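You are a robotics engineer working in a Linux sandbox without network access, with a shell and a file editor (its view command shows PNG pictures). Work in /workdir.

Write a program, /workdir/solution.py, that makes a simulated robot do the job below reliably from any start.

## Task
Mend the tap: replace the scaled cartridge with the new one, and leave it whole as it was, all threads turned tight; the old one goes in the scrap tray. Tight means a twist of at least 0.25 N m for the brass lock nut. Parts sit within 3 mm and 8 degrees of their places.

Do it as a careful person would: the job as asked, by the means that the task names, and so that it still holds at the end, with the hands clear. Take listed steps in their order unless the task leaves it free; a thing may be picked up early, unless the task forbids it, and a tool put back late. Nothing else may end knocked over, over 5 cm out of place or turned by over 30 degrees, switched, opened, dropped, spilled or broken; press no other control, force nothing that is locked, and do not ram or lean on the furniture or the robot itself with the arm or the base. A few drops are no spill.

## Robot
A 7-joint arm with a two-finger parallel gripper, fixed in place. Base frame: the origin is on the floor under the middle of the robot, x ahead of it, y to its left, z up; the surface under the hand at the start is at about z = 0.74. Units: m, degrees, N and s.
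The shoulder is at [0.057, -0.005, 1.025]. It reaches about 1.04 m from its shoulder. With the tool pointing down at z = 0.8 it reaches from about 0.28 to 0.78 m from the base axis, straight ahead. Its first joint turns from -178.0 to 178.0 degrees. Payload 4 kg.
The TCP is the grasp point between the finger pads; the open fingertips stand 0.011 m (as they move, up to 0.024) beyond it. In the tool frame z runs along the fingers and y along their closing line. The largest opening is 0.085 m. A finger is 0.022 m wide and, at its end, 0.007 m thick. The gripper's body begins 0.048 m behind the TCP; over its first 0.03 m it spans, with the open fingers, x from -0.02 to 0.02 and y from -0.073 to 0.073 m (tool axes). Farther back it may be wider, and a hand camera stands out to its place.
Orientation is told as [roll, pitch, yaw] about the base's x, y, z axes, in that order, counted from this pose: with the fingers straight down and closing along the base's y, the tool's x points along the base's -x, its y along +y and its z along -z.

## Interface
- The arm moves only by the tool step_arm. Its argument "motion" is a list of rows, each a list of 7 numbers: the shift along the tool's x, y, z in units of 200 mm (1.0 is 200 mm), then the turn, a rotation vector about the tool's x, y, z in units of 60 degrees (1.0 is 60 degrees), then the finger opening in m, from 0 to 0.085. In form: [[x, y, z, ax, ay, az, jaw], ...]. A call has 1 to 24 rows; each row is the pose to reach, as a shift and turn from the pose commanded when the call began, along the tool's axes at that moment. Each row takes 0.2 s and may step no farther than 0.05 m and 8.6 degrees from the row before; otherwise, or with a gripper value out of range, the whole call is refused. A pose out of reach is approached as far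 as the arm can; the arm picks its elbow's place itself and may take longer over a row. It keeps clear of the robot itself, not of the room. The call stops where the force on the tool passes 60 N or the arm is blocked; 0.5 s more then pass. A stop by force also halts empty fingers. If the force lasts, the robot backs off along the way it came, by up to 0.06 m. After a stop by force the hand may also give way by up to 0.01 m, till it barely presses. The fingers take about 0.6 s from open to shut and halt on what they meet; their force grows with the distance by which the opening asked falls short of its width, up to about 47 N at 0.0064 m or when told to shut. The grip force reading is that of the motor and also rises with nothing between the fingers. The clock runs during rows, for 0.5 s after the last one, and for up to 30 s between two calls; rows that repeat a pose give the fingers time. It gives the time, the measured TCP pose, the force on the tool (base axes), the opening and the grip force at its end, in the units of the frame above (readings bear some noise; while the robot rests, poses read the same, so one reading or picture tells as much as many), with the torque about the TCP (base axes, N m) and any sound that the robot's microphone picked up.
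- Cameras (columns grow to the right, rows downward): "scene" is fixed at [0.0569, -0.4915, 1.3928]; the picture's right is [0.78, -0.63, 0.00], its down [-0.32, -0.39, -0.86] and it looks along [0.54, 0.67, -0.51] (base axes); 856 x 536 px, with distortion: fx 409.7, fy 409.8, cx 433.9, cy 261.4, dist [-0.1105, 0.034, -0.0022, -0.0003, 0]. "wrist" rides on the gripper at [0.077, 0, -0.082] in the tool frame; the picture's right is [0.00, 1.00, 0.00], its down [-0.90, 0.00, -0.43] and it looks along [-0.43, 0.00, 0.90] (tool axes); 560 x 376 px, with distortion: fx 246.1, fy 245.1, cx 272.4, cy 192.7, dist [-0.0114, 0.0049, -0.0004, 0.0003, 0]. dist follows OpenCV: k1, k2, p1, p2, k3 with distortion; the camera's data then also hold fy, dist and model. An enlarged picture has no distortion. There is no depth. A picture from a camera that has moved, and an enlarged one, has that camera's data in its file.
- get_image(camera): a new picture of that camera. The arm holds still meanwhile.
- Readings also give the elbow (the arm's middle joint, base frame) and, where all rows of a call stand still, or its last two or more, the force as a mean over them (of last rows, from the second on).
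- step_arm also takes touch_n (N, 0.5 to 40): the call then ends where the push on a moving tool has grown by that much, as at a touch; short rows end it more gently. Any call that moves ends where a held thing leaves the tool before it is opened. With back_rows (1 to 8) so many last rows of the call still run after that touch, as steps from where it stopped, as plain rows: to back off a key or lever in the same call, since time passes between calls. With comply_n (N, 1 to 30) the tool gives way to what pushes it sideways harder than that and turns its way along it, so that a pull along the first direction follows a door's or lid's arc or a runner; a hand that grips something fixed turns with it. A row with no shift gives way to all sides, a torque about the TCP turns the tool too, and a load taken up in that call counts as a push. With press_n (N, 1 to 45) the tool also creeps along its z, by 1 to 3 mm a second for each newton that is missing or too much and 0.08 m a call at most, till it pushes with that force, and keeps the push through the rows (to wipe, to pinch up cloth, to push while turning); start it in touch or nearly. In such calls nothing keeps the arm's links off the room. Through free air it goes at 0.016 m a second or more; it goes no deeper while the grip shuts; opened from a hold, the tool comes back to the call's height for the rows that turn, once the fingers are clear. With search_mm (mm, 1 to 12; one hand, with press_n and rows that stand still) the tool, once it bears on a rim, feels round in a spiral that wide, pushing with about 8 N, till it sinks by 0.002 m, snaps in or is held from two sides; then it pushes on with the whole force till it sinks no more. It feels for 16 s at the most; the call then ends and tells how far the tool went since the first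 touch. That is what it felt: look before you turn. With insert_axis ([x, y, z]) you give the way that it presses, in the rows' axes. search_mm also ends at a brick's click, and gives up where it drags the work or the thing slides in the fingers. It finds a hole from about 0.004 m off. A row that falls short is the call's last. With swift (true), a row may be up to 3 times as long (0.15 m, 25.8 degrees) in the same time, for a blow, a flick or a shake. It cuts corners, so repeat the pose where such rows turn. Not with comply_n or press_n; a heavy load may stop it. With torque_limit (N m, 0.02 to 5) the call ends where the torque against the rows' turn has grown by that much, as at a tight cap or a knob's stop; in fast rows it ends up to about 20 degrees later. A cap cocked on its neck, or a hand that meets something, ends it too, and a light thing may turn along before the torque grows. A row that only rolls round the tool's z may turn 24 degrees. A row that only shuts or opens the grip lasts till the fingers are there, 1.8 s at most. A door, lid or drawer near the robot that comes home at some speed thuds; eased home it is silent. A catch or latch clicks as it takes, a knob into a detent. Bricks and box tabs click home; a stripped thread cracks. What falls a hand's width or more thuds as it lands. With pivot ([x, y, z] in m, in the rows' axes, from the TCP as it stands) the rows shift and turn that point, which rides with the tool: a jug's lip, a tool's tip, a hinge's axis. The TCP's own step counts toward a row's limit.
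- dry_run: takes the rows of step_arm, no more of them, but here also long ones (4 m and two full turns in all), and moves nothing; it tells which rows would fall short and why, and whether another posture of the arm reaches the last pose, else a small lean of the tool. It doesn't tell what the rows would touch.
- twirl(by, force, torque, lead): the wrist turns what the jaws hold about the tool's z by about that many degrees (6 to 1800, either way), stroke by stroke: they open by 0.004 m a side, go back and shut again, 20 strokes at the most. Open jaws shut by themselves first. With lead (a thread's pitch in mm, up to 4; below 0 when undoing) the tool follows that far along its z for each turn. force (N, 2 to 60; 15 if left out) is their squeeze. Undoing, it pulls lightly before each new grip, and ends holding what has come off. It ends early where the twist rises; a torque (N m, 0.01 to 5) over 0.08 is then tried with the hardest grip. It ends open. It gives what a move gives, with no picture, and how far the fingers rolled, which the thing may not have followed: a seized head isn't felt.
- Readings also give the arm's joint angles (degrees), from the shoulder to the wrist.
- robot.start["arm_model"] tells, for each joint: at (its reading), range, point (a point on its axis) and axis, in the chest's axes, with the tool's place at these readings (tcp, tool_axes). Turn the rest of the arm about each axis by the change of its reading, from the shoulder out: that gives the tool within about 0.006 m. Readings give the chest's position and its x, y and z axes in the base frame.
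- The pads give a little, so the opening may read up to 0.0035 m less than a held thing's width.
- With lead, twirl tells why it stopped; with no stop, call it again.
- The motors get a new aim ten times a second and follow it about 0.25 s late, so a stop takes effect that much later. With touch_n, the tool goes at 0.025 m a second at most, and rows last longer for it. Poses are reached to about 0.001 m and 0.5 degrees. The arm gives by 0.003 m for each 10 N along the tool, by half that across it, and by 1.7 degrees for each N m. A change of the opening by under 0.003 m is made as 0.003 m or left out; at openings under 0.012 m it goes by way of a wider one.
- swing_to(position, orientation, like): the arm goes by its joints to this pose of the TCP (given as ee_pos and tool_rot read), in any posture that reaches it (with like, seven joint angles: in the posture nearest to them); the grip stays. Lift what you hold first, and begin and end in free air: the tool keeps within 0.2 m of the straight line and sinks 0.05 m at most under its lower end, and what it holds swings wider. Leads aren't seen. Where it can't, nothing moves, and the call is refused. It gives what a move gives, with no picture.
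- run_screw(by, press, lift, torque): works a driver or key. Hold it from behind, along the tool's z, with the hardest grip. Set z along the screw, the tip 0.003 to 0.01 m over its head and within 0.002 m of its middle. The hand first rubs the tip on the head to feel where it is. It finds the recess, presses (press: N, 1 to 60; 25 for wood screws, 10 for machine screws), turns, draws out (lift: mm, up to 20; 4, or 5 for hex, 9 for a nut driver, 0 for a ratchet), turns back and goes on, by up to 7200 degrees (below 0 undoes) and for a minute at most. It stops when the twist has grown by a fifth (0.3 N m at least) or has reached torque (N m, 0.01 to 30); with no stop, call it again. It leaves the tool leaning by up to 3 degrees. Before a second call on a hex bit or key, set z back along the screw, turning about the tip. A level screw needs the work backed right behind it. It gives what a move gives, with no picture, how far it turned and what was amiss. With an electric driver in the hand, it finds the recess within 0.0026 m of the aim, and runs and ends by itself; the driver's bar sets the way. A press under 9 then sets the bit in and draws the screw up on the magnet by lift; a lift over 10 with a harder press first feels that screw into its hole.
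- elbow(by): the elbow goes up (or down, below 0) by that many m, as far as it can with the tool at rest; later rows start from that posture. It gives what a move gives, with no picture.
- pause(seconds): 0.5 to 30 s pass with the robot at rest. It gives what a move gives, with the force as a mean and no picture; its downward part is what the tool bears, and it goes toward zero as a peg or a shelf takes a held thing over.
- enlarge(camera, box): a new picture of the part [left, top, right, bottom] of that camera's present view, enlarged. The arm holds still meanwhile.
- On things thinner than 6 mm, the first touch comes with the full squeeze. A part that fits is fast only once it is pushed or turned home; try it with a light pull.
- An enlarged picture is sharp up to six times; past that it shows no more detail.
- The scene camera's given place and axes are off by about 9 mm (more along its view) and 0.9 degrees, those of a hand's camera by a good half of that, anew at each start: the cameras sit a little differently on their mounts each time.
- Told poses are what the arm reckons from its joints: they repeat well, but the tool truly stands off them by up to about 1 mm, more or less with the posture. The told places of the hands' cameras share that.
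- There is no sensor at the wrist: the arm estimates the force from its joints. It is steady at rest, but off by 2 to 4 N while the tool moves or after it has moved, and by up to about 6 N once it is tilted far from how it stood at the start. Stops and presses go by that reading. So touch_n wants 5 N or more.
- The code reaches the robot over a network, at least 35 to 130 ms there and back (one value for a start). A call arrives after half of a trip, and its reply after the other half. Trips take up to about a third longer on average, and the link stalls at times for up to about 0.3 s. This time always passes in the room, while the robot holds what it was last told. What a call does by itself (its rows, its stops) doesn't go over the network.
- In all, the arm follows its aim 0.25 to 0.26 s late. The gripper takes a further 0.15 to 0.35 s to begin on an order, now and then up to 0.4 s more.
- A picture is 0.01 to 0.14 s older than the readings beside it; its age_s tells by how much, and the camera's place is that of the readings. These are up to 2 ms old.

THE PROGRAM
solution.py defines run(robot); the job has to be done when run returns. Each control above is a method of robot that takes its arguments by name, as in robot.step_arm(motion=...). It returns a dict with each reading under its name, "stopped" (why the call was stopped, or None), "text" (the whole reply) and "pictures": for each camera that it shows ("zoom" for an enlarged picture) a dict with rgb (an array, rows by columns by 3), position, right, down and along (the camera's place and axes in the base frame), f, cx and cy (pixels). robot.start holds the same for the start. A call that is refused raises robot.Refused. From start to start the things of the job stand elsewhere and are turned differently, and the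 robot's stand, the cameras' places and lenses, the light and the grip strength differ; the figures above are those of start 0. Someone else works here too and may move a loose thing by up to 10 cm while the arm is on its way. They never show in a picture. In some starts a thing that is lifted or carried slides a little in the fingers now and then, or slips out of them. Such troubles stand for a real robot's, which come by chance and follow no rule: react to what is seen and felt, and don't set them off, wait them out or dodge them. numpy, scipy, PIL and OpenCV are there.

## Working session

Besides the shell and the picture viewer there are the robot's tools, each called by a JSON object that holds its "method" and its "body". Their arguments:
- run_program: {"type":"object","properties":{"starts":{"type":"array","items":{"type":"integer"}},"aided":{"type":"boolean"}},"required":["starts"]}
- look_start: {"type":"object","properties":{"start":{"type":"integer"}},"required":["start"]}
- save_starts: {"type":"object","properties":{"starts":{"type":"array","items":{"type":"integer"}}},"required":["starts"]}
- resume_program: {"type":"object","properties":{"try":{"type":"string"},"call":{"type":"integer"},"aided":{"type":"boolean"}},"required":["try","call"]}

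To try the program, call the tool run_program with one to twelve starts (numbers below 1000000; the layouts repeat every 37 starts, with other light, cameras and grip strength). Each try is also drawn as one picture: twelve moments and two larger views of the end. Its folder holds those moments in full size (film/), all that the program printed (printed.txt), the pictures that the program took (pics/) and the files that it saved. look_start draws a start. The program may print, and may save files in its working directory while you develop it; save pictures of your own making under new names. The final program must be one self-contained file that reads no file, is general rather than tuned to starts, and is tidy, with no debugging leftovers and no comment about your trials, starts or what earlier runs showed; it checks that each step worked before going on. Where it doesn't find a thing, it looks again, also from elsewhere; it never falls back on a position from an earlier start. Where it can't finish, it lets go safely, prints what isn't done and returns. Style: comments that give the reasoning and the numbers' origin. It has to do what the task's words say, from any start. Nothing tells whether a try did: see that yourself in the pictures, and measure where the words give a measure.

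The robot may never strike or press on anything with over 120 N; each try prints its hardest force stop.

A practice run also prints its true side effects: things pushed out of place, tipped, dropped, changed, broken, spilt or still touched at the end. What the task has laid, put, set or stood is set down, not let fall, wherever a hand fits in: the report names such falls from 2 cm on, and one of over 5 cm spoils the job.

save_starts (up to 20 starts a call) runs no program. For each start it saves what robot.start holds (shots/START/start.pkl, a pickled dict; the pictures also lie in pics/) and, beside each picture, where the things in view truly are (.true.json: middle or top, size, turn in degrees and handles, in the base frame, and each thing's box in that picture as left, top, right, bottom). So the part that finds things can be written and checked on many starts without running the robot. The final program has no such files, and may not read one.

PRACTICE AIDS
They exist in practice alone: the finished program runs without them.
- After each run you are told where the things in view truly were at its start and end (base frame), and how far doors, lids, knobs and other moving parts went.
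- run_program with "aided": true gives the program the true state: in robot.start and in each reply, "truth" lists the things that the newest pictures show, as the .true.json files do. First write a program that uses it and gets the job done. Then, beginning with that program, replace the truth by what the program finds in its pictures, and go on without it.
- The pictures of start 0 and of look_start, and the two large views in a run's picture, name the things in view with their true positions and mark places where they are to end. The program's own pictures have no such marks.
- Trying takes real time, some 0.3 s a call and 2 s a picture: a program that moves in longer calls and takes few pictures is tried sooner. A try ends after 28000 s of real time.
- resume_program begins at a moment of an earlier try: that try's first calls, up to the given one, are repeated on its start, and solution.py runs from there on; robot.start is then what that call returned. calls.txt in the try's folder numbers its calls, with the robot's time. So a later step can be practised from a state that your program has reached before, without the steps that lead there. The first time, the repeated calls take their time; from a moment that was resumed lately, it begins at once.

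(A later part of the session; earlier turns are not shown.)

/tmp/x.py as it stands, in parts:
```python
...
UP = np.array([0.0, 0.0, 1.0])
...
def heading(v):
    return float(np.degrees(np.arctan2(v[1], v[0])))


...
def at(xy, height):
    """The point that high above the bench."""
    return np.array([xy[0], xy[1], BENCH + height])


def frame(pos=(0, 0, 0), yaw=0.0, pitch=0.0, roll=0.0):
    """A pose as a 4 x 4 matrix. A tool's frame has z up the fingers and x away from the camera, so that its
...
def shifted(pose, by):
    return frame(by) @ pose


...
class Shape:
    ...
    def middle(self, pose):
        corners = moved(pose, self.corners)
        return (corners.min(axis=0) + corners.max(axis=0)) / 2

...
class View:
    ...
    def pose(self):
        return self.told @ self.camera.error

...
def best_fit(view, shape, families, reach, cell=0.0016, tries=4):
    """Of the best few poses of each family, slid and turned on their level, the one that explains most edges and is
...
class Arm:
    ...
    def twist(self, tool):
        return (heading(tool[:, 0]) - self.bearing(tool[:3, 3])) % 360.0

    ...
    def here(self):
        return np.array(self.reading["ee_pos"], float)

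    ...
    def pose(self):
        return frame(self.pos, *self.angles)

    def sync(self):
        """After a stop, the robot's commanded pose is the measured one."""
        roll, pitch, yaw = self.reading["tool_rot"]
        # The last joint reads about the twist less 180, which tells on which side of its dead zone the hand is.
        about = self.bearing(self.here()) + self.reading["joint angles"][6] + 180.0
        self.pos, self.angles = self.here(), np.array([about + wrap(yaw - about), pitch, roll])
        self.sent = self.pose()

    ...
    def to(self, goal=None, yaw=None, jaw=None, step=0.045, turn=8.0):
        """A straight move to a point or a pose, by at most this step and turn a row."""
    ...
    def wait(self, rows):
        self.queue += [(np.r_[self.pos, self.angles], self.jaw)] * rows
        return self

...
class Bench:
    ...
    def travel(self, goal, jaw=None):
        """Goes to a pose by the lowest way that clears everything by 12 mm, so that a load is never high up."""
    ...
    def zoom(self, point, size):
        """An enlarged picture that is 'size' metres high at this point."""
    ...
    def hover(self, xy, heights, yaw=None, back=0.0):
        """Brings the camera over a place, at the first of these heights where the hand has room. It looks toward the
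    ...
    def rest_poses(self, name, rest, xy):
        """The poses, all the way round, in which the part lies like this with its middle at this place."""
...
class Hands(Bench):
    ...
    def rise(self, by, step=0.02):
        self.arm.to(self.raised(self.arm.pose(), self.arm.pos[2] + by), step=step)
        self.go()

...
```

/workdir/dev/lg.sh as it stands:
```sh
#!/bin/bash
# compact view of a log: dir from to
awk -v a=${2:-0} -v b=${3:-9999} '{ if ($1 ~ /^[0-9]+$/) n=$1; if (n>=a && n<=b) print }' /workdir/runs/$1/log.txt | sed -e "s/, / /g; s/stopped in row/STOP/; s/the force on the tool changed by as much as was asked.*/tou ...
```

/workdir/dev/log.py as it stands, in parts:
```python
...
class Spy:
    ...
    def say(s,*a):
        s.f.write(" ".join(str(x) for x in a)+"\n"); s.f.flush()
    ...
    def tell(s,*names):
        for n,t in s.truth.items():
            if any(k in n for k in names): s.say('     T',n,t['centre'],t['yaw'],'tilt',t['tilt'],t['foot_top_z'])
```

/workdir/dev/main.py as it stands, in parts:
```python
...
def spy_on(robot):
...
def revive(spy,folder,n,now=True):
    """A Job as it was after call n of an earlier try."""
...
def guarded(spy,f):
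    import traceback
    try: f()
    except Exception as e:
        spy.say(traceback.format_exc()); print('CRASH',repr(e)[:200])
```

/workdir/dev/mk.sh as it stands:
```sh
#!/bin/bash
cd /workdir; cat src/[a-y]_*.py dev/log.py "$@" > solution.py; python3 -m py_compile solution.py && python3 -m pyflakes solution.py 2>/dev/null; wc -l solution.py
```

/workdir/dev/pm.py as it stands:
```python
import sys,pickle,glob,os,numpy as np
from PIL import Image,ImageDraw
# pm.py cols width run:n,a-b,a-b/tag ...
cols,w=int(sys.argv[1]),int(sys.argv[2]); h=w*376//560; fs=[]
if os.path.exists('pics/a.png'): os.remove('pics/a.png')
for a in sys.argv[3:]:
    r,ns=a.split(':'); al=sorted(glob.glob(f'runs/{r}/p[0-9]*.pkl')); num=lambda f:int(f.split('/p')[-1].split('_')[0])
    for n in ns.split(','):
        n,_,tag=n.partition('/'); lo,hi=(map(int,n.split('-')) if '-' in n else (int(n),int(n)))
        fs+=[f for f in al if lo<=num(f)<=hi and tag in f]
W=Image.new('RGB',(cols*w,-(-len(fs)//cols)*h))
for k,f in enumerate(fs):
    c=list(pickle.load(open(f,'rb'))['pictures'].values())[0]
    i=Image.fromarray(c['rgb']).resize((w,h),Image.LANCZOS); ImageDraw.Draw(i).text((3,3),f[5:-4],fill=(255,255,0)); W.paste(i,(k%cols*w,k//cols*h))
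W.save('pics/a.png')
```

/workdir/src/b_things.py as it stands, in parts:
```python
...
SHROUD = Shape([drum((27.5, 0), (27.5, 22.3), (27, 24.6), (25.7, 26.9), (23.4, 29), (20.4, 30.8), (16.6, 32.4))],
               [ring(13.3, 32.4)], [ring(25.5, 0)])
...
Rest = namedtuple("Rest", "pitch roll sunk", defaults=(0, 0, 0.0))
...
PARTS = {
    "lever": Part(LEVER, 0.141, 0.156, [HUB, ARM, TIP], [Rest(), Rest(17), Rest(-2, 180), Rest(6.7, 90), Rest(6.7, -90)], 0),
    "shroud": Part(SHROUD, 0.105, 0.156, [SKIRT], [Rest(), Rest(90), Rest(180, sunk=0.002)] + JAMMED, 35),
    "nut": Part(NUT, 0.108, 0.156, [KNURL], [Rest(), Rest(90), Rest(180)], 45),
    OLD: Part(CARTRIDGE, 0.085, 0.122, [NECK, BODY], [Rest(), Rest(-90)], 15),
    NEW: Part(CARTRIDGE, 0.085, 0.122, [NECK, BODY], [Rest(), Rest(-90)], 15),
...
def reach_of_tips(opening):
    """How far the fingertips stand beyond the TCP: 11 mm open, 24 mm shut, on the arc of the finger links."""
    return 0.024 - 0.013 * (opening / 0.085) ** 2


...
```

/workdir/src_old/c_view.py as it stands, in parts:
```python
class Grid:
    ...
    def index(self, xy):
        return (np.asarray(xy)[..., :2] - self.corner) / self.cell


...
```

View /workdir/pics/a.png

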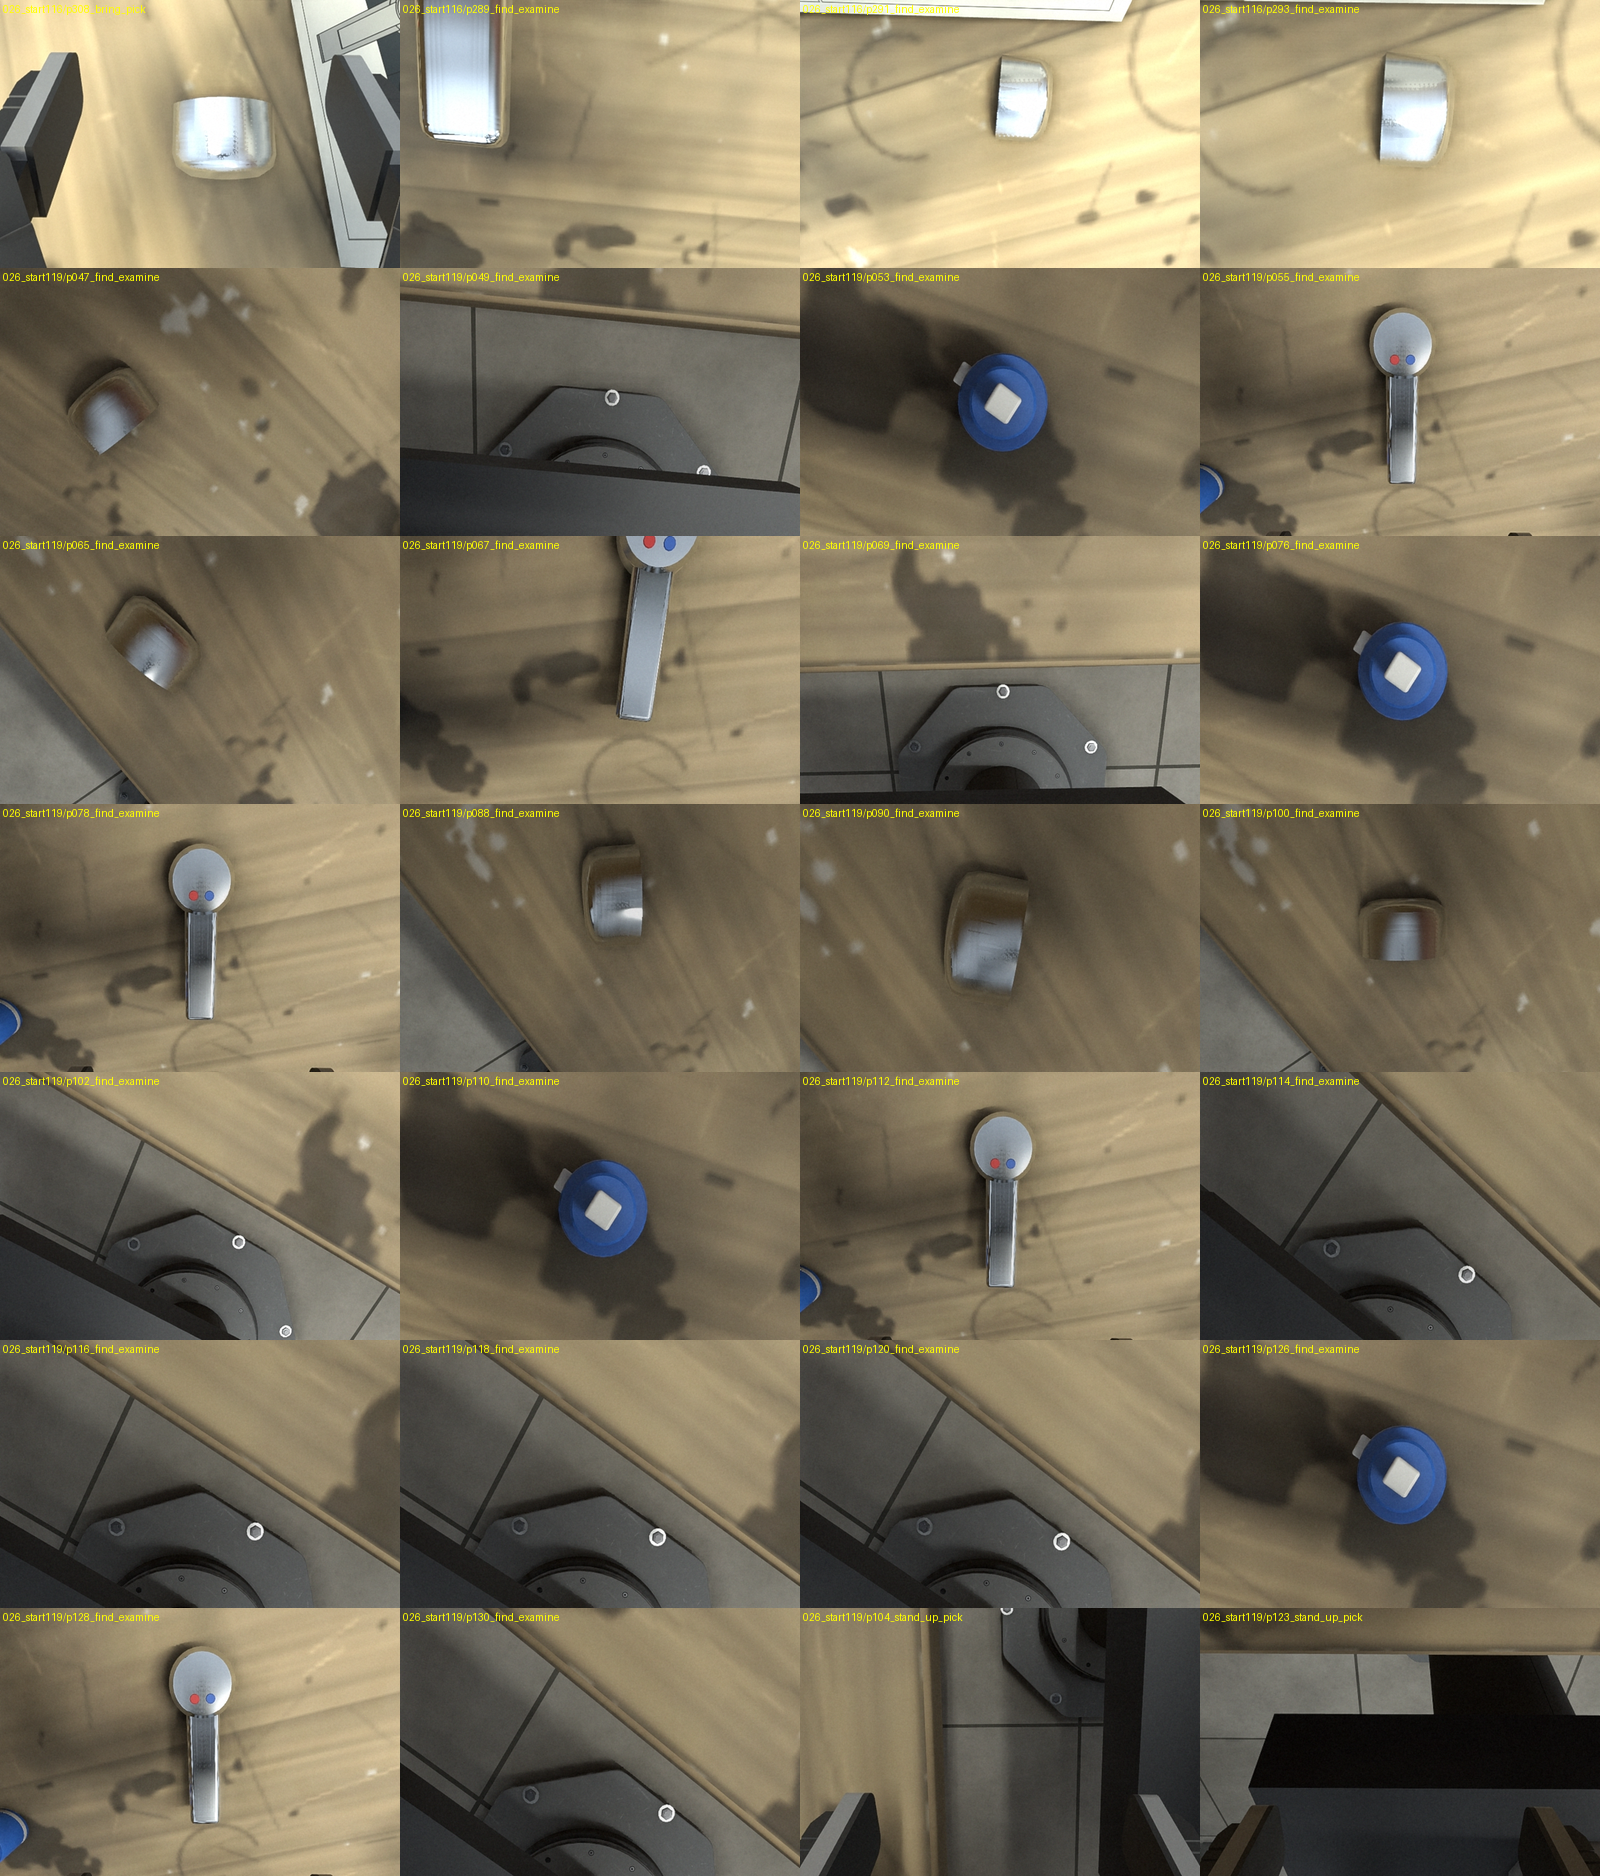

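```bash
cd /workdir; dev/lg.sh 026_start116 234 256 130 | grep -v '^ '; grep -n -e ' 2[3-9][0-9]\.[0-9] s' -e ' 3[0-9][0-9]\.[0-9] s' -e ' 4[0-2][0-9]\.[0-9] s' runs/026_start116/calls.txt | sed -n 1,400p | awk '{print $1,$2,$4}' | tr '\n' ';' | cut -c1-3000; sed -n 30,36p runs/026_start119/calls.txt; dev/lg.sh 026_start119 28 34 130
```

```text
234 run_ t453.1 n11 [533.3 -93.4 138.8] [0.1 0.2 169.6] F [-0.17 0.46 -0.93] Tz 0 op 85.1 0 q7 2  
236 run_ t456.3 n5 [609.3 -107.6 63.9] [0.1 0.2 169.5] F [-0.19 0.38 -0.15] Tz 0.01 op 73.2 0 q7 3  
238 run_ t459.2 n7 [609.7 -107.8 22.0] [0.1 0.2 169.5] F [0 1.2 -1.0] Tz 0.06 op 73.2 0 q7 3 {'touch_n': 7} 
239 run_ t461.2 n2 [609.9 -107.9 22.4] [0.1 0.3 169.5] F [-0.07 1.17 0.05] Tz 0.05 op 55.3 50 q7 3  
240 run_ t462.2 n2 [609.3 -107.2 52.2] [0.1 0.1 169.5] F [-0.2 1.2 -1.0] Tz -0.08 op 55.3 36 q7 3  
242 run_ t464.9 n15 [609.1 -107.7 187.5] [-0.1 -0.1 169.5] F [1.0 1.0 -0.6] Tz -0.1 op 1.5 3 q7 2  ['heard: thud' 'STOP 5: the hel
243 run_ t465.8 n2 [608.7 -107.6 187.3] [0 -0.1 169.5] F [0.87 1.51 -1.16] Tz -0.05 op 0 40 q7 2  
>>> Setback: the shroud slipped out of the fingers.
244 run_ t467.0 n3 [609.0 -107.8 237.7] [0 -0.1 169.5] F [0.1 1.2 -1.3] Tz -0.07 op 0 40 q7 2  
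245 run_ t469.5 n9 [564.0 266.0 139.9] [-0.1 0.1 -162.6] F [0.03 1.37 -0.88] Tz -0.08 op 85.1 0 q7 -13  
247 run_ t473.6 n10 [539.4 -104.6 400.4] [-0.1 15.0 167.8] F [-1.07 -0.14 -1.18] Tz 0.06 op 85.1 0 q7 2  
249 run_ t475.6 n6 [543.3 82.8 401.1] [-0.3 27.9 -170.3] F [-0.92 1.29 -2.21] Tz -0.06 op 85.1 0 q7 0  
251 run_ t477.5 n6 [477.1 257.9 400.7] [0 15.0 -148.1] F [-0.5 1.29 -0.39] Tz -0.05 op 85.1 0 q7 -3  
253 run_ t479.6 n7 [569.0 99.6 269.4] [-0.1 -0.2 -179.0] F [0.08 0.16 -0.44] Tz 0.06 op 85.1 0 q7 -11  
255 run_ t484.5 n6 [550.8 256.8 140.1] [0 0.1 -152.3] F [0.61 0.68 -1.07] Tz -0.14 op 85.1 0 q7 -5  
131:131 232.1 step_arm;132:132 234.2 step_arm;133:133 239.4 step_arm;134:134 241.0 step_arm;135:135 246.1 step_arm;136:136 248.0 step_arm;137:137 253.3 step_arm;138:138 254.8 step_arm;139:139 260.0 step_arm;140:140 261.9 step_arm;141:141 267.2 step_arm;142:142 268.8 step_arm;143:143 273.8 step_arm;144:144 275.7 step_arm;145:145 277.5 step_arm;146:146 278.7 step_arm;147:147 282.7 step_arm;148:148 282.7 enlarge;149:149 285.2 step_arm;150:150 285.3 enlarge;151:151 289.3 step_arm;152:152 289.4 enlarge;153:153 293.7 step_arm;154:154 295.7 step_arm;155:155 297.5 step_arm;156:156 302.8 step_arm;157:157 303.9 step_arm;158:158 305.7 step_arm;159:159 305.8 enlarge;160:160 310.4 step_arm;161:161 312.8 step_arm;162:162 314.6 step_arm;163:163 315.8 step_arm;164:164 319.9 step_arm;165:165 322.4 step_arm;166:166 323.8 step_arm;167:167 325.6 step_arm;168:168 327.3 step_arm;169:169 327.4 enlarge;170:170 331.6 step_arm;171:171 331.6 get_image;172:172 334.3 step_arm;173:173 336.6 step_arm;174:174 338.2 step_arm;175:175 339.4 step_arm;176:176 341.0 step_arm;177:177 341.0 enlarge;178:178 341.5 get_image;179:179 344.1 step_arm;180:180 344.1 enlarge;181:181 346.9 step_arm;182:182 347.0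 enlarge;183:183 349.6 step_arm;184:184 351.2 step_arm;185:185 352.1 step_arm;186:186 352.2 enlarge;187:187 358.1 step_arm;188:188 359.1 step_arm;189:189 359.2 enlarge;190:190 360.5 step_arm;191:191 363.5 step_arm;192:192 365.1 step_arm;193:193 366.6 step_arm;194:194 368.2 step_arm;195:195 370.1 step_arm;196:196 371.5 step_arm;197:197 372.7 step_arm;198:198 373.8 step_arm;199:199 374.8 step_arm;200:200 375.8 step_arm;201:201 376.8 step_arm;202:202 379.3 step_arm;203:203 379.4 enlarge;204:204 381.3 step_arm;205:205 381.4 enlarge;206:206 383.5 step_arm;207:207 385.4 step_arm;208:208 386.4 step_arm;209:209 386.4 enlarge;210:210 391.9 step_arm;211:211 392.0 enlarge;212:212 393.6 step_arm;213:213 396.0 step_arm;214:214 396.7 step_arm;215:215 402.2 step_arm;216:216 403.8 step_arm;217:217 408.8 step_arm;218:218 410.6 step_arm;219:219 411.6 step_arm;220:220 417.2 step_arm;221:221 418.8 step_arm;222:222 423.8 step_arm;223:223 425.7 step_arm;224:224 426.7 step_arm;
30 54.0 s step_arm
31 55.7 s step_arm
32 56.7 s step_arm
33 57.9 s step_arm
34 59.7 s step_arm
35 59.7 s enlarge
36 62.0 s step_arm
28 run_ t50.9 n6 [646.4 49.2 188.1] [0 9.9 -175.3] F [0.7 0 -1.7] Tz -0.15 op 55.2 43 q7 0  
   note regard [0.572] [0.5 -0.2 0.8] [0 0.2 0]
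  T dome shroud [0.649 0.05 0.921] -90.0 tilt 0 [0.904 0.937]
30 run_ t54.0 n11 [510.8 218.2 194.1] [0.3 10.2 -154.2] F [1.7 -0.2 -1.4] Tz -0.09 op 69.2 0 q7 -4  ['heard: thud']
>>> MONKEY drops shroud off at [511.0 218.0 194.0]
31 run_ t55.7 n2 [511.0 218.0 194.1] [0.3 10.2 -154.2] F [1.72 -0.21 -1.46] Tz -0.09 op 0 34 q7 -4  
32 run_ t56.7 n2 [511.0 218.0 194.1] [0.3 10.2 -154.2] F [1.7 -0.25 -1.46] Tz -0.08 op 0 34 q7 -4  
>>> Setback: the shroud slipped out of the fingers.
33 run_ t57.9 n3 [511.6 217.9 243.6] [0.3 10.2 -154.2] F [2.2 -0.7 -1.3] Tz -0.03 op 0 34 q7 -3  
34 run_ t59.7 n6 [378.0 90.5 138.3] [-0.3 0 -163.9] F [3.2 0.93 -2.55] Tz 0.02 op 84.8 0 q7 -1  
   fit CARTRIDGE 0.67 [451.8 112.0 0] [0 0 71.9] 275
   found new cartridge True
  T new cartridge [0.452 0.114 0.775] 162.0 tilt 0 [0.74 0.811]
```

```bash
cd /workdir; grep -e ' 467.0 s' runs/026_start116/calls.txt
cat > dev/e_sunk.py <<'EOF'
CASES={116:('026_start116',233,(0.685,-0.188)),112:('026_start112',22,(0.256,0.287)),119:('026_start119',23,(0.33,0.43))}
def run(robot):
    spy=spy_on(robot); f,n,xy=CASES[CASE]; job=revive(spy,f,n); job.places.pop('shroud',None); guarded(spy,lambda: test(job,spy,np.array(xy)))
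RESTS=[Rest(90,0,0.0425),Rest(90,0,0.030)]+PARTS['shroud'].rests
def see(job,spy,xy):
    job.hover(xy,(0.22,0.26)); v=job.zoom(at(xy,0.01),0.17); spy.tell('shroud')
    t=[t for n,t in spy.truth.items() if 'shroud' in n][0]; xy=np.array(t['centre'][:2])
    for r in RESTS[:3]: best_fit(v,SHROUD,[job.rest_poses('shroud',r,xy)],0.02)
    p,s,l=best_fit(v,SHROUD,[job.rest_poses('shroud',r,xy) for r in (RESTS[:1] if t['centre'][2]<0.73 else RESTS[1:])],0.02)
    return p,t
def test(job,spy,xy):
    arm=job.arm
    for how in ('along','along','across'):
        p,t=see(job,spy,xy); xy=SHROUD.middle(p)[:2]
        if t['centre'][2]>0.754: print('free now'); return
        ax=heading(p[:2,2]); w=0.03 if how=='along' else 0.05
        yaws=[ax+90,ax-90] if how=='along' else [ax,ax+180]
        tool=min((frame(at(xy,0.0015+reach_of_tips(w)),y) for y in yaws),key=lambda t:abs(arm.twist(t)-180))
        job.travel(shifted(tool,0.04*UP),w+0.025)
        v=job.zoom(at(xy,0.01),0.11); spy.tell('shroud'); p,s,l=best_fit(v,SHROUD,[[frame(SHROUD.middle(p),d)@frame(-SHROUD.middle(p))@p for d in (-8,0,8)]],0.02)
        tool[:2,3]=SHROUD.middle(p)[:2]; arm.to(shifted(tool,0.04*UP)).to(tool,step=0.01).wait(1); spy.say('#### ',how,arm.run(touch_n=9))
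        arm.to(jaw=0.0).wait(2); arm.run(); job.zoom(at(xy,0.01),0.11); spy.tell('shroud')
        for k in range(12):
            arm.to(arm.pos+0.005*UP,step=0.003).wait(2); st=arm.run()
            if k%3==2 or st: job.zoom(arm.here()-0.02*UP,0.11); spy.tell('shroud')
            if arm.reading['opening']<0.01: break
        if arm.reading['opening']>0.02:
            arm.to(arm.pos-0.06*UP,step=0.005); arm.run(touch_n=6); job.zoom(arm.here()-0.02*UP,0.11); spy.tell('shroud')
        arm.to(jaw=w+0.02).wait(2); arm.run(); job.rise(0.05)
CASE=116
EOF
dev/mk.sh dev/main.py dev/e_sunk.py
```

```text
244 467.0 s step_arm
1679 solution.py
```

{"method": "resume_program", "body": {"try": "026_start116", "call": 244, "aided": true}}

```text
start 116: the program ran to its end; ended at 517 s after 41 calls; force stops 0; side effects: none; picture: runs/027_start116/film.png
truly, at the start (base frame, m): new cartridge middle [0.542, 0.04, 0.775], turned 105.0 degrees; chrome dome shroud middle [0.65, 0.1, 0.861], turned -90.0 degrees; chrome mixer lever middle [0.613, 0.1, 0.897], turned -90.0 degrees; scrap tray top [0.68, 0.295, 0.744], turned -76.0 degrees
truly, at the end (base frame, m): new cartridge middle [0.648, 0.1, 0.86], turned -90.0 degrees; brass lock nut middle [0.65, 0.1, 0.856], turned -100.0 degrees; chrome dome shroud middle [0.685, -0.188, 0.725], turned 160.0 degrees; chrome mixer lever middle [0.606, 0.28, 0.771], turned -72.0 degrees; scaled cartridge middle [0.685, 0.297, 0.779], turned 14.0 degrees; scrap tray top [0.683, 0.296, 0.744], turned -76.0 degrees; mixer tap leaflet middle [0.865, -0.072, 0.873], turned -106.0 degrees
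```

```bash
cd /workdir; dev/lg.sh 027_start116 0 99 150; python3 dev/pm.py 4 400 027_start116:1-99
```

```text
1 hover t468.7 n5 [611.3 -166.0 139.2] [-0.2 0 163.3] F [-0.75 0.89 -0.99] Tz -0.09 op 85.1 0 q7 3  
  T dome shroud [0.685 -0.188 0.725] 160.0 tilt 90 [0.69 0.76]
   fit SHROUD 0.72 [690.4 -172.0 -15.0] [110.0 90.0 0] 77
   fit SHROUD 0.35 [692.3 -173.5 -2.5] [110.4 90.0 0] 186
   fit SHROUD 0.14 [678.7 -180.5 0] [0 0 3.9] 290
   fit SHROUD 0.72 [690.4 -172.0 -15.0] [110.0 90.0 0] 77
3 test t470.9 n5 [686.4 -185.3 63.1] [-0.2 -0.2 160.1] F [-0.26 0.5 -1.32] Tz -0.05 op 55.3 0 q7 0  
  T dome shroud [0.685 -0.188 0.725] 160.0 tilt 90 [0.69 0.76]
   fit SHROUD 0.55 [693.0 -173.2 -15.0] [110.5 90.0 0] 87
5 test t473.7 n7 [688.7 -185.9 23.6] [-0.2 -0.2 160.1] F [-0.4 0.1 -1.5] Tz 0.15 op 55.3 0 q7 0 {'touch_n': 9} 
####  along None
6 test t475.2 n3 [688.1 -188.3 24.2] [0.6 -0.2 160.3] F [-1.65 -1.1 0.71] Tz 0.18 op 31.2 50 q7 -1  
  T dome shroud [0.685 -0.188 0.725] 160.0 tilt 90 [0.69 0.76]
8 test t476.7 n4 [688.2 -188.2 24.2] [0.8 -0.2 160.3] F [1.23 -2.95 -5.02] Tz 0.17 op 31.2 50 q7 -1  
9 test t478.1 n4 [688.2 -188.1 24.3] [1.0 -0.2 160.3] F [4.49 -3.74 -12.17] Tz 0.18 op 31.2 50 q7 -1  
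10 test t479.5 n4 [688.0 -188.0 25.1] [1.1 -0.4 160.4] F [7.18 -4.42 -16.66] Tz 0.21 op 31.2 50 q7 -1  
  T dome shroud [0.685 -0.188 0.725] 160.0 tilt 90 [0.69 0.76]
12 test t480.9 n4 [687.8 -187.8 26.4] [0.9 -0.6 160.2] F [8.53 -4.35 -16.19] Tz 0.05 op 30.8 50 q7 -1  
13 test t482.1 n4 [689.6 -186.3 49.8] [-0.1 0 160.2] F [0.28 0.51 0.28] Tz 0.04 op 0 40 q7 0  ['STOP 4: the held thing left the tool; the commanded po
  T dome shroud [0.685 -0.188 0.725] 160.0 tilt 90 [0.69 0.76]
15 test t484.1 n3 [689.7 -186.3 49.8] [-0.1 -0.1 160.1] F [-0.51 1.19 -0.99] Tz 0.03 op 50.3 0 q7 0  
16 rise t485.3 n3 [688.8 -186.1 99.0] [-0.1 -0.2 160.1] F [-1.8 0 -0.4] Tz 0.16 op 50.3 0 q7 -1  
17 hover t486.7 n4 [612.0 -163.4 139.0] [0 -0.2 163.3] F [0.12 1.1 -0.72] Tz -0.04 op 85.1 0 q7 2  
  T dome shroud [0.685 -0.188 0.725] 160.0 tilt 90 [0.69 0.76]
   fit SHROUD 0.72 [690.6 -172.1 -15.0] [110.1 90.0 0] 77
   fit SHROUD 0.31 [681.2 -201.0 -2.5] [-69.2 90.0 0] 186
   fit SHROUD 0.11 [678.8 -180.7 0] [0 0 -0.6] 290
   fit SHROUD 0.72 [690.6 -172.1 -15.0] [110.1 90.0 0] 77
19 test t488.9 n5 [686.4 -185.2 63.7] [0 0 159.8] F [-0.58 1.27 -0.51] Tz -0.06 op 55.3 0 q7 -1  
  T dome shroud [0.685 -0.188 0.725] 160.0 tilt 90 [0.69 0.76]
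   fit SHROUD 0.57 [692.8 -173.2 -15.0] [110.4 90.0 0] 87
21 test t491.7 n7 [688.5 -186.1 23.4] [0 0 159.8] F [0.8 1.4 0] Tz 0.02 op 55.3 0 q7 -1 {'touch_n': 9} 
####  along None
22 test t493.5 n3 [688.0 -188.1 24.4] [0.8 -0.1 160.0] F [-0.02 -0.9 0.13] Tz 0.15 op 31.2 49 q7 -1  
  T dome shroud [0.685 -0.188 0.725] 160.0 tilt 90 [0.69 0.76]
24 test t494.9 n4 [688.0 -188.1 24.4] [0.8 0 160.1] F [3.27 -3.24 -6.85] Tz 0.15 op 31.2 49 q7 -1  
25 test t496.3 n4 [688.0 -188.1 24.5] [0.9 -0.1 160.1] F [5.64 -3.13 -13.65] Tz 0.11 op 31.2 49 q7 -1  
26 test t497.7 n4 [687.3 -187.7 26.6] [0.9 -0.3 160.1] F [6.01 -3.46 -17.16] Tz 0.1 op 30.8 47 q7 -1  
  T dome shroud [0.685 -0.188 0.725] 160.0 tilt 90 [0.69 0.76]
28 test t499.4 n4 [688.4 -186.2 44.1] [-0.1 -0.1 159.7] F [0.8 0.2 -3.06] Tz 0.01 op 0 40 q7 -1  ['STOP 4: the held thing left the tool; the commanded
  T dome shroud [0.685 -0.188 0.725] 160.0 tilt 90 [0.69 0.76]
30 test t501.3 n3 [688.4 -185.9 43.9] [-0.1 -0.1 159.7] F [-0.97 0.4 -1.59] Tz 0.01 op 49.6 0 q7 -1  
31 rise t502.4 n3 [688.5 -186.2 93.9] [-0.1 -0.1 159.7] F [0.2 0.8 -1.1] Tz 0.11 op 49.6 0 q7 -1  
32 hover t503.9 n4 [612.5 -163.3 139.2] [0.3 0.1 163.5] F [-0.23 0.58 -0.69] Tz -0.12 op 85.1 0 q7 2  
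  T dome shroud [0.685 -0.188 0.725] 160.0 tilt 90 [0.69 0.76]
   fit SHROUD 0.74 [690.6 -172.0 -15.0] [110.2 90.0 0] 77
   fit SHROUD 0.28 [680.2 -201.1 -2.5] [-63.4 90.0 0] 186
   fit SHROUD 0.12 [679.1 -180.4 0] [0 0 -3.4] 290
   fit SHROUD 0.74 [690.6 -172.0 -15.0] [110.2 90.0 0] 77
34 test t506.7 n8 [686.4 -185.6 60.9] [-0.2 -0.1 -110.1] F [0.14 1.08 -0.49] Tz 0.08 op 75.2 0 q7 69  
  T dome shroud [0.685 -0.188 0.725] 160.0 tilt 90 [0.69 0.76]
   fit SHROUD 0.58 [692.2 -172.6 -15.0] [107.5 90.0 0] 137
36 test t509.5 n7 [688.3 -186.4 21.4] [0.2 0 -110.2] F [-0.7 0.8 0.7] Tz 0.18 op 75.6 0 q7 68 {'touch_n': 9} 
####  across None
37 test t511.7 n3 [687.4 -185.0 35.7] [-0.1 -0.1 -110.0] F [-8.58 3.66 13.47] Tz -0.21 op 0 40 q7 69  
  T dome shroud [0.685 -0.188 0.725] 160.0 tilt 90 [0.69 0.76]
39 test t513.1 n4 [687.4 -185.0 35.8] [-0.1 -0.1 -110.0] F [-9.38 4.58 14.82] Tz -0.2 op 0 41 q7 69  
40 test t515.6 n3 [687.7 -184.4 35.4] [-0.3 0 -110.0] F [-0.12 0.5 -0.58] Tz -0.1 op 69.9 0 q7 69  
41 rise t516.7 n3 [688.6 -185.8 76.1] [-0.1 0 -110.0] F [-1.2 0.7 -0.6] Tz -0.05 op 69.9 0 q7 70  
```

View /workdir/pics/a.png

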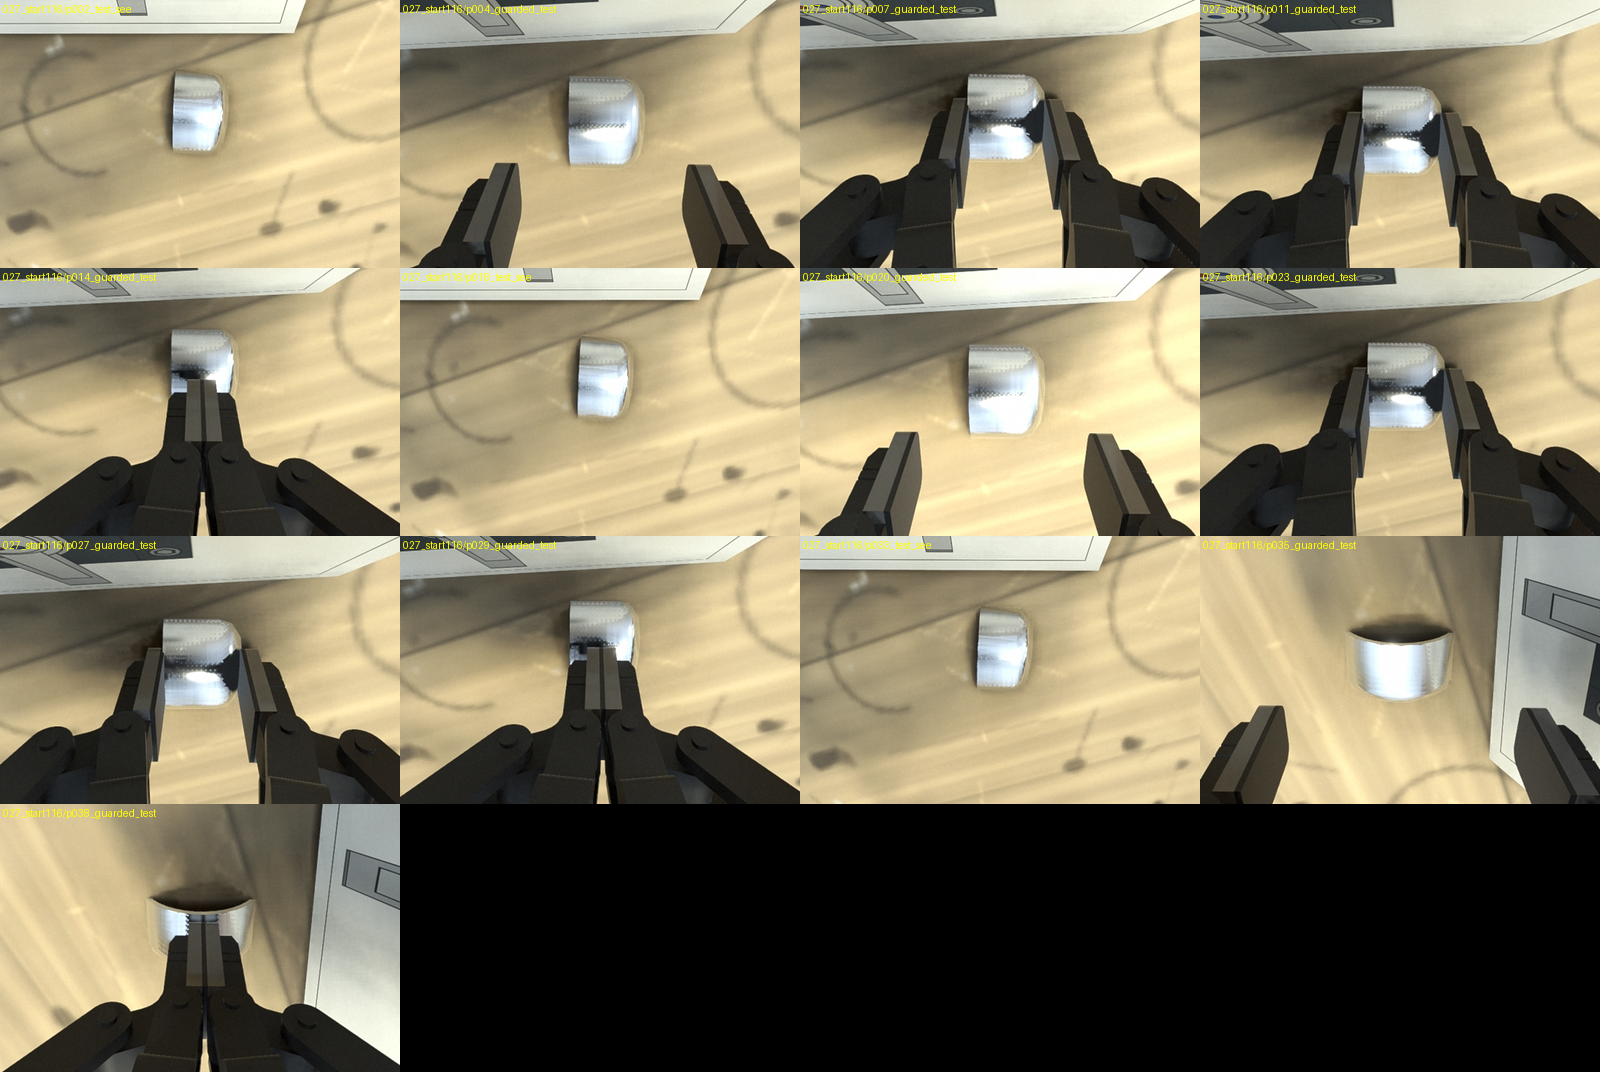

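```bash
cd /workdir; python3 - <<'EOF'
s=open('dev/e_sunk.py').read()
a=s.index('def test'); 
s=s[:a]+'''def test(job,spy,xy):
    arm=job.arm
    for how in ('x','y','-y','yaw','roll'):
        p,t=see(job,spy,xy); xy=SHROUD.middle(p)[:2]
        if t['centre'][2]>0.754: print('free now'); return
        ax=heading(p[:2,2]); w=0.03
        tool=min((frame(at(xy,0.0015+reach_of_tips(w)),y) for y in (ax+90,ax-90)),key=lambda t:abs(arm.twist(t)-180))
        job.travel(shifted(tool,0.04*UP),w+0.025)
        arm.to(tool,step=0.01).wait(1); spy.say('#### ',how,arm.run(touch_n=9))
        arm.to(jaw=0.0).wait(2); arm.run()
        for k in range(6):
            d={'x':tool[:3,0],'y':tool[:3,1],'-y':-tool[:3,1]}.get(how)
            if d is not None: arm.to(arm.pos+0.004*d,step=0.002).wait(2)
            elif how=='yaw': arm.to(yaw=arm.angles[0]+4,turn=2).wait(2)
            else: arm.to(arm.pose()@frame((0,0,-0.038))@frame(roll=3)@frame((0,0,0.038)),turn=2).wait(2)
            st=arm.run()
            if k%3==2 or st: job.zoom(arm.here()-0.02*UP,0.11); spy.tell('shroud')
            if arm.reading['opening']<0.01 or st: break
        arm.to(jaw=w+0.02).wait(2); arm.run(); arm.sync(); job.rise(0.05)
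CASE=116
'''
open('dev/e_sunk.py','w').write(s)
EOF
dev/mk.sh dev/main.py dev/e_sunk.py
```

```text
1679 solution.py
```

{"method": "resume_program", "body": {"try": "026_start116", "call": 244, "aided": true}}

```text
start 116: the program ran to its end; ended at 558 s after 68 calls; force stops 0; side effects: none; picture: runs/028_start116/film.png
truly, at the start (base frame, m): new cartridge middle [0.542, 0.04, 0.775], turned 105.0 degrees; chrome dome shroud middle [0.65, 0.1, 0.861], turned -90.0 degrees; chrome mixer lever middle [0.613, 0.1, 0.897], turned -90.0 degrees; scrap tray top [0.68, 0.295, 0.744], turned -76.0 degrees
truly, at the end (base frame, m): new cartridge middle [0.648, 0.1, 0.86], turned -90.0 degrees; brass lock nut middle [0.65, 0.1, 0.856], turned -100.0 degrees; chrome dome shroud middle [0.685, -0.188, 0.725], turned 160.0 degrees; chrome mixer lever middle [0.606, 0.28, 0.771], turned -72.0 degrees; scaled cartridge middle [0.685, 0.297, 0.779], turned 14.0 degrees; scrap tray top [0.683, 0.296, 0.744], turned -76.0 degrees; mixer tap leaflet middle [0.862, -0.072, 0.873], turned -106.0 degrees
```

```bash
cd /workdir; dev/lg.sh 028_start116 0 199 150 | grep -v 'fit SH'
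```

```text
1 hover t468.7 n5 [611.3 -166.1 138.3] [-0.1 0 163.3] F [0.02 0.81 -0.95] Tz 0.02 op 85.1 0 q7 3  
  T dome shroud [0.685 -0.188 0.725] 160.0 tilt 90 [0.69 0.76]
3 test t470.8 n5 [686.8 -185.1 63.4] [-0.1 0 159.9] F [0.02 0.47 -0.8] Tz -0.01 op 55.3 0 q7 -1  
4 test t473.1 n6 [687.4 -185.4 23.2] [-0.1 0 159.9] F [0.4 0.8 -0.7] Tz 0.16 op 55.3 0 q7 -1 {'touch_n': 9} 
####  x None
5 test t474.7 n3 [686.7 -187.7 24.2] [0.8 0 159.9] F [-0.45 -1.47 -0.34] Tz 0.04 op 31.2 50 q7 -1  
6 test t476.3 n5 [686.5 -187.6 24.3] [0.9 0.5 159.9] F [6.66 -4.9 -0.62] Tz -0.03 op 31.2 50 q7 -1  
7 test t477.9 n5 [686.3 -187.5 24.4] [1.0 1.1 159.9] F [13.19 -6.43 -0.13] Tz 0.02 op 31.2 49 q7 -1  
8 test t479.4 n5 [685.6 -187.2 24.7] [1.1 1.7 160.1] F [18.48 -7.92 -0.67] Tz 0.06 op 31.2 50 q7 -1  
  T dome shroud [0.685 -0.188 0.725] 160.0 tilt 90 [0.69 0.76]
10 test t481.1 n5 [682.8 -185.7 27.1] [0.9 2.0 159.8] F [18.54 -8.53 -6.26] Tz -0.13 op 30.8 50 q7 -1  
11 test t482.7 n5 [678.5 -180.4 35.2] [0.2 2.0 159.9] F [13.59 -3.08 4.79] Tz -0.11 op 21.7 50 q7 -1  
12 test t484.2 n5 [678.3 -180.3 35.1] [0 2.4 159.9] F [17.12 -3.58 3.94] Tz -0.21 op 21.7 50 q7 -1  
  T dome shroud [0.685 -0.188 0.725] 160.0 tilt 90 [0.69 0.76]
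14 test t486.3 n3 [678.3 -180.3 35.1] [0.1 2.5 159.9] F [-0.12 0.79 -1.93] Tz -0.11 op 50.3 0 q7 -1  
15 rise t487.5 n3 [666.7 -178.5 73.2] [0.1 0.1 159.9] F [0.3 -0.1 -1.3] Tz -0.08 op 50.3 0 q7 -1  
16 hover t488.9 n4 [603.8 -162.4 131.1] [-0.6 -2.5 163.6] F [-0.52 1.21 0.05] Tz -0.03 op 85.1 0 q7 3  
  T dome shroud [0.685 -0.188 0.725] 160.0 tilt 90 [0.69 0.76]
18 test t491.1 n5 [672.9 -182.7 51.6] [-0.4 -2.5 160.3] F [-0.05 1.15 -0.43] Tz -0.11 op 55.3 0 q7 0  
19 test t493.5 n6 [671.9 -181.5 20.4] [-0.3 -2.5 160.2] F [-0.1 1.4 1.5] Tz 0.01 op 55.3 0 q7 0 {'touch_n': 9} ['STOP 6: touch
####  y STOP 6: touch
20 test t495.1 n3 [672.7 -182.7 23.9] [-0.1 -2.2 159.9] F [-0.57 0.32 3.87] Tz -0.17 op 31.2 49 q7 0  
21 test t496.4 n4 [672.7 -182.8 23.9] [-0.1 -2.2 159.9] F [0.91 3.78 4.64] Tz -0.24 op 31.2 49 q7 0  
22 test t497.8 n4 [672.7 -182.8 23.9] [-0.1 -2.2 159.9] F [1.77 7.43 4.68] Tz -0.33 op 31.2 50 q7 0  
23 test t499.2 n4 [672.7 -182.8 23.9] [-0.1 -2.2 159.9] F [4.27 11.17 4.26] Tz -0.44 op 31.2 50 q7 0  
  T dome shroud [0.685 -0.188 0.725] 160.0 tilt 90 [0.69 0.76]
25 test t500.6 n4 [672.6 -182.8 23.9] [-0.2 -2.1 159.9] F [4.96 14.92 4.23] Tz -0.5 op 31.2 50 q7 0  
26 test t502.0 n4 [672.6 -182.9 23.9] [-0.4 -2.0 160.0] F [6.34 19.52 4.04] Tz -0.61 op 31.5 50 q7 0  
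27 test t503.4 n4 [672.6 -183.0 23.9] [-0.5 -2.0 160.1] F [7.16 23.35 3.97] Tz -0.67 op 31.5 49 q7 0  
  T dome shroud [0.685 -0.188 0.725] 160.0 tilt 90 [0.69 0.76]
29 test t505.5 n3 [672.6 -183.8 23.9] [-0.6 -2.3 160.2] F [-0.39 0.34 -0.11] Tz -0.03 op 50.3 0 q7 0  
30 rise t506.7 n3 [664.0 -205.5 70.1] [-0.2 -2.5 160.0] F [-0.4 1.6 -1.0] Tz -0.08 op 50.3 0 q7 2  
31 hover t508.1 n4 [603.5 -183.0 135.3] [0.3 -0.1 163.5] F [-0.74 1.27 -0.36] Tz 0.1 op 85.1 0 q7 4  
  T dome shroud [0.685 -0.188 0.725] 160.0 tilt 90 [0.69 0.76]
33 test t510.2 n5 [676.9 -205.3 59.8] [0.4 -0.1 160.3] F [0.54 0.16 -0.6] Tz -0.01 op 55.3 0 q7 1  
34 test t512.4 n6 [676.7 -205.8 32.4] [0.3 -0.2 160.3] F [-1.3 0.1 1.4] Tz 0.02 op 55.3 0 q7 1 {'touch_n': 9} ['STOP 5: touch
####  -y STOP 5: touch
35 test t514.2 n3 [676.9 -205.4 31.8] [0.3 -0.3 160.1] F [-0.29 1.15 0.65] Tz -0.02 op 0 35 q7 1  
36 test t515.5 n4 [678.1 -203.0 32.3] [0.4 -0.3 160.0] F [-0.93 -1.92 0.64] Tz -0.03 op 0 35 q7 1  
37 test t517.1 n3 [678.1 -202.1 33.3] [0 -0.1 160.1] F [-1.5 -1.15 1.27] Tz -0.02 op 50.3 0 q7 1  
38 rise t518.3 n3 [677.4 -202.2 82.0] [0.3 -0.1 160.1] F [-0.1 0.3 -0.7] Tz -0.14 op 50.3 0 q7 1  
39 hover t519.7 n4 [611.8 -162.2 138.0] [0.4 -0.1 163.8] F [-0.64 0.75 -0.15] Tz -0.08 op 85.1 0 q7 2  
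  T dome shroud [0.685 -0.188 0.725] 160.0 tilt 90 [0.69 0.76]
41 test t521.8 n5 [687.6 -185.2 62.6] [0.3 0.1 160.3] F [0.3 0.36 0.22] Tz 0.01 op 55.3 0 q7 -1  
42 test t524.2 n6 [687.5 -185.3 21.9] [0.3 0.1 160.3] F [-0.5 1.5 -1.3] Tz 0.07 op 55.3 0 q7 -1 {'touch_n': 9} 
####  yaw None
43 test t526.0 n3 [686.9 -187.8 23.9] [1.0 0.1 160.3] F [-1.14 -0.46 0.5] Tz 0.08 op 31.2 50 q7 -1  
44 test t527.3 n4 [687.3 -187.6 24.1] [1.5 -0.2 162.6] F [-1.04 -1.71 1.78] Tz -0.87 op 31.5 50 q7 1  
45 test t528.7 n4 [687.8 -187.5 24.0] [1.5 0.1 166.2] F [-1.72 -0.56 2.29] Tz -1.26 op 32.5 50 q7 4  
46 test t530.1 n4 [688.7 -187.7 24.3] [1.5 0.3 169.5] F [1.16 -1.28 1.52] Tz -1.55 op 33.3 49 q7 7  
  T dome shroud [0.685 -0.188 0.725] 160.0 tilt 90 [0.69 0.76]
48 test t531.5 n4 [690.0 -187.3 24.3] [1.7 0.2 174.2] F [3.85 -0.59 2.17] Tz -1.42 op 34.4 50 q7 11  
49 test t532.9 n4 [691.8 -185.0 28.3] [1.7 0.7 179.5] F [4.08 -1.44 3.42] Tz -0.73 op 32.5 50 q7 16  
50 test t534.3 n4 [694.7 -178.5 36.0] [0.1 0.5 -175.3] F [3.61 5.3 14.71] Tz -0.14 op 0 40 q7 20  
  T dome shroud [0.685 -0.188 0.725] 160.0 tilt 90 [0.69 0.76]
52 test t537.0 n3 [694.8 -178.5 35.6] [0 0.3 -175.1] F [-1.25 0.81 -1.23] Tz 0.07 op 50.3 0 q7 21  
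53 rise t538.2 n3 [688.0 -185.4 72.6] [0.2 -0.1 -175.6] F [0.1 1.1 -0.2] Tz 0 op 50.3 0 q7 21  
54 hover t539.6 n4 [607.6 -169.8 126.4] [0.4 -0.6 162.9] F [-0.36 0.79 -0.18] Tz -0.14 op 85.1 0 q7 2  
  T dome shroud [0.685 -0.188 0.725] 160.0 tilt 90 [0.69 0.76]
56 test t541.8 n5 [679.3 -192.6 51.1] [0.5 -0.3 159.8] F [0.21 0.85 -0.79] Tz 0.07 op 55.3 0 q7 0  
57 test t544.2 n6 [679.4 -191.1 19.9] [0.2 -0.1 160.0] F [-0.8 0.4 1.2] Tz 0.01 op 55.3 0 q7 0 {'touch_n': 9} ['STOP 6: touch
####  roll STOP 6: touch
58 test t546.0 n3 [682.4 -186.5 23.5] [0.3 0 160.2] F [-0.53 4.57 4.82] Tz -0.15 op 31.5 50 q7 0  
59 test t547.4 n4 [682.7 -185.4 24.3] [3.2 0.1 159.8] F [-2.21 4.67 6.54] Tz -0.19 op 30.8 50 q7 -3  
60 test t548.7 n4 [683.0 -184.6 25.0] [5.9 0 159.6] F [-2.37 3.78 9.01] Tz -0.22 op 30.4 50 q7 -5  
61 test t550.1 n4 [683.4 -183.5 25.7] [8.7 0 159.5] F [-2.61 4.34 9.2] Tz -0.42 op 30.0 50 q7 -7  
  T dome shroud [0.685 -0.188 0.725] 160.0 tilt 90 [0.69 0.76]
63 test t551.6 n4 [684.6 -180.6 27.5] [13.4 0.7 159.4] F [-4.15 5.76 12.22] Tz -0.4 op 26.4 50 q7 -10  
64 test t552.9 n4 [685.3 -178.9 28.0] [16.2 0.8 159.3] F [-3.61 6.41 14.98] Tz -0.49 op 25.3 50 q7 -12  
65 test t554.3 n4 [686.0 -177.2 28.3] [19.3 0.7 159.3] F [-3.8 5.64 15.05] Tz -0.37 op 23.6 50 q7 -14  
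  T dome shroud [0.685 -0.188 0.725] 160.0 tilt 90 [0.69 0.76]
67 test t556.4 n3 [686.5 -177.5 28.3] [19.1 0.8 159.4] F [-0.18 0.45 2.24] Tz 0.19 op 50.0 0 q7 -14  
68 rise t557.5 n3 [684.8 -181.3 67.4] [18.1 -0.1 159.9] F [0.6 -0.1 -0.6] Tz -0.2 op 49.6 0 q7 -12  
```

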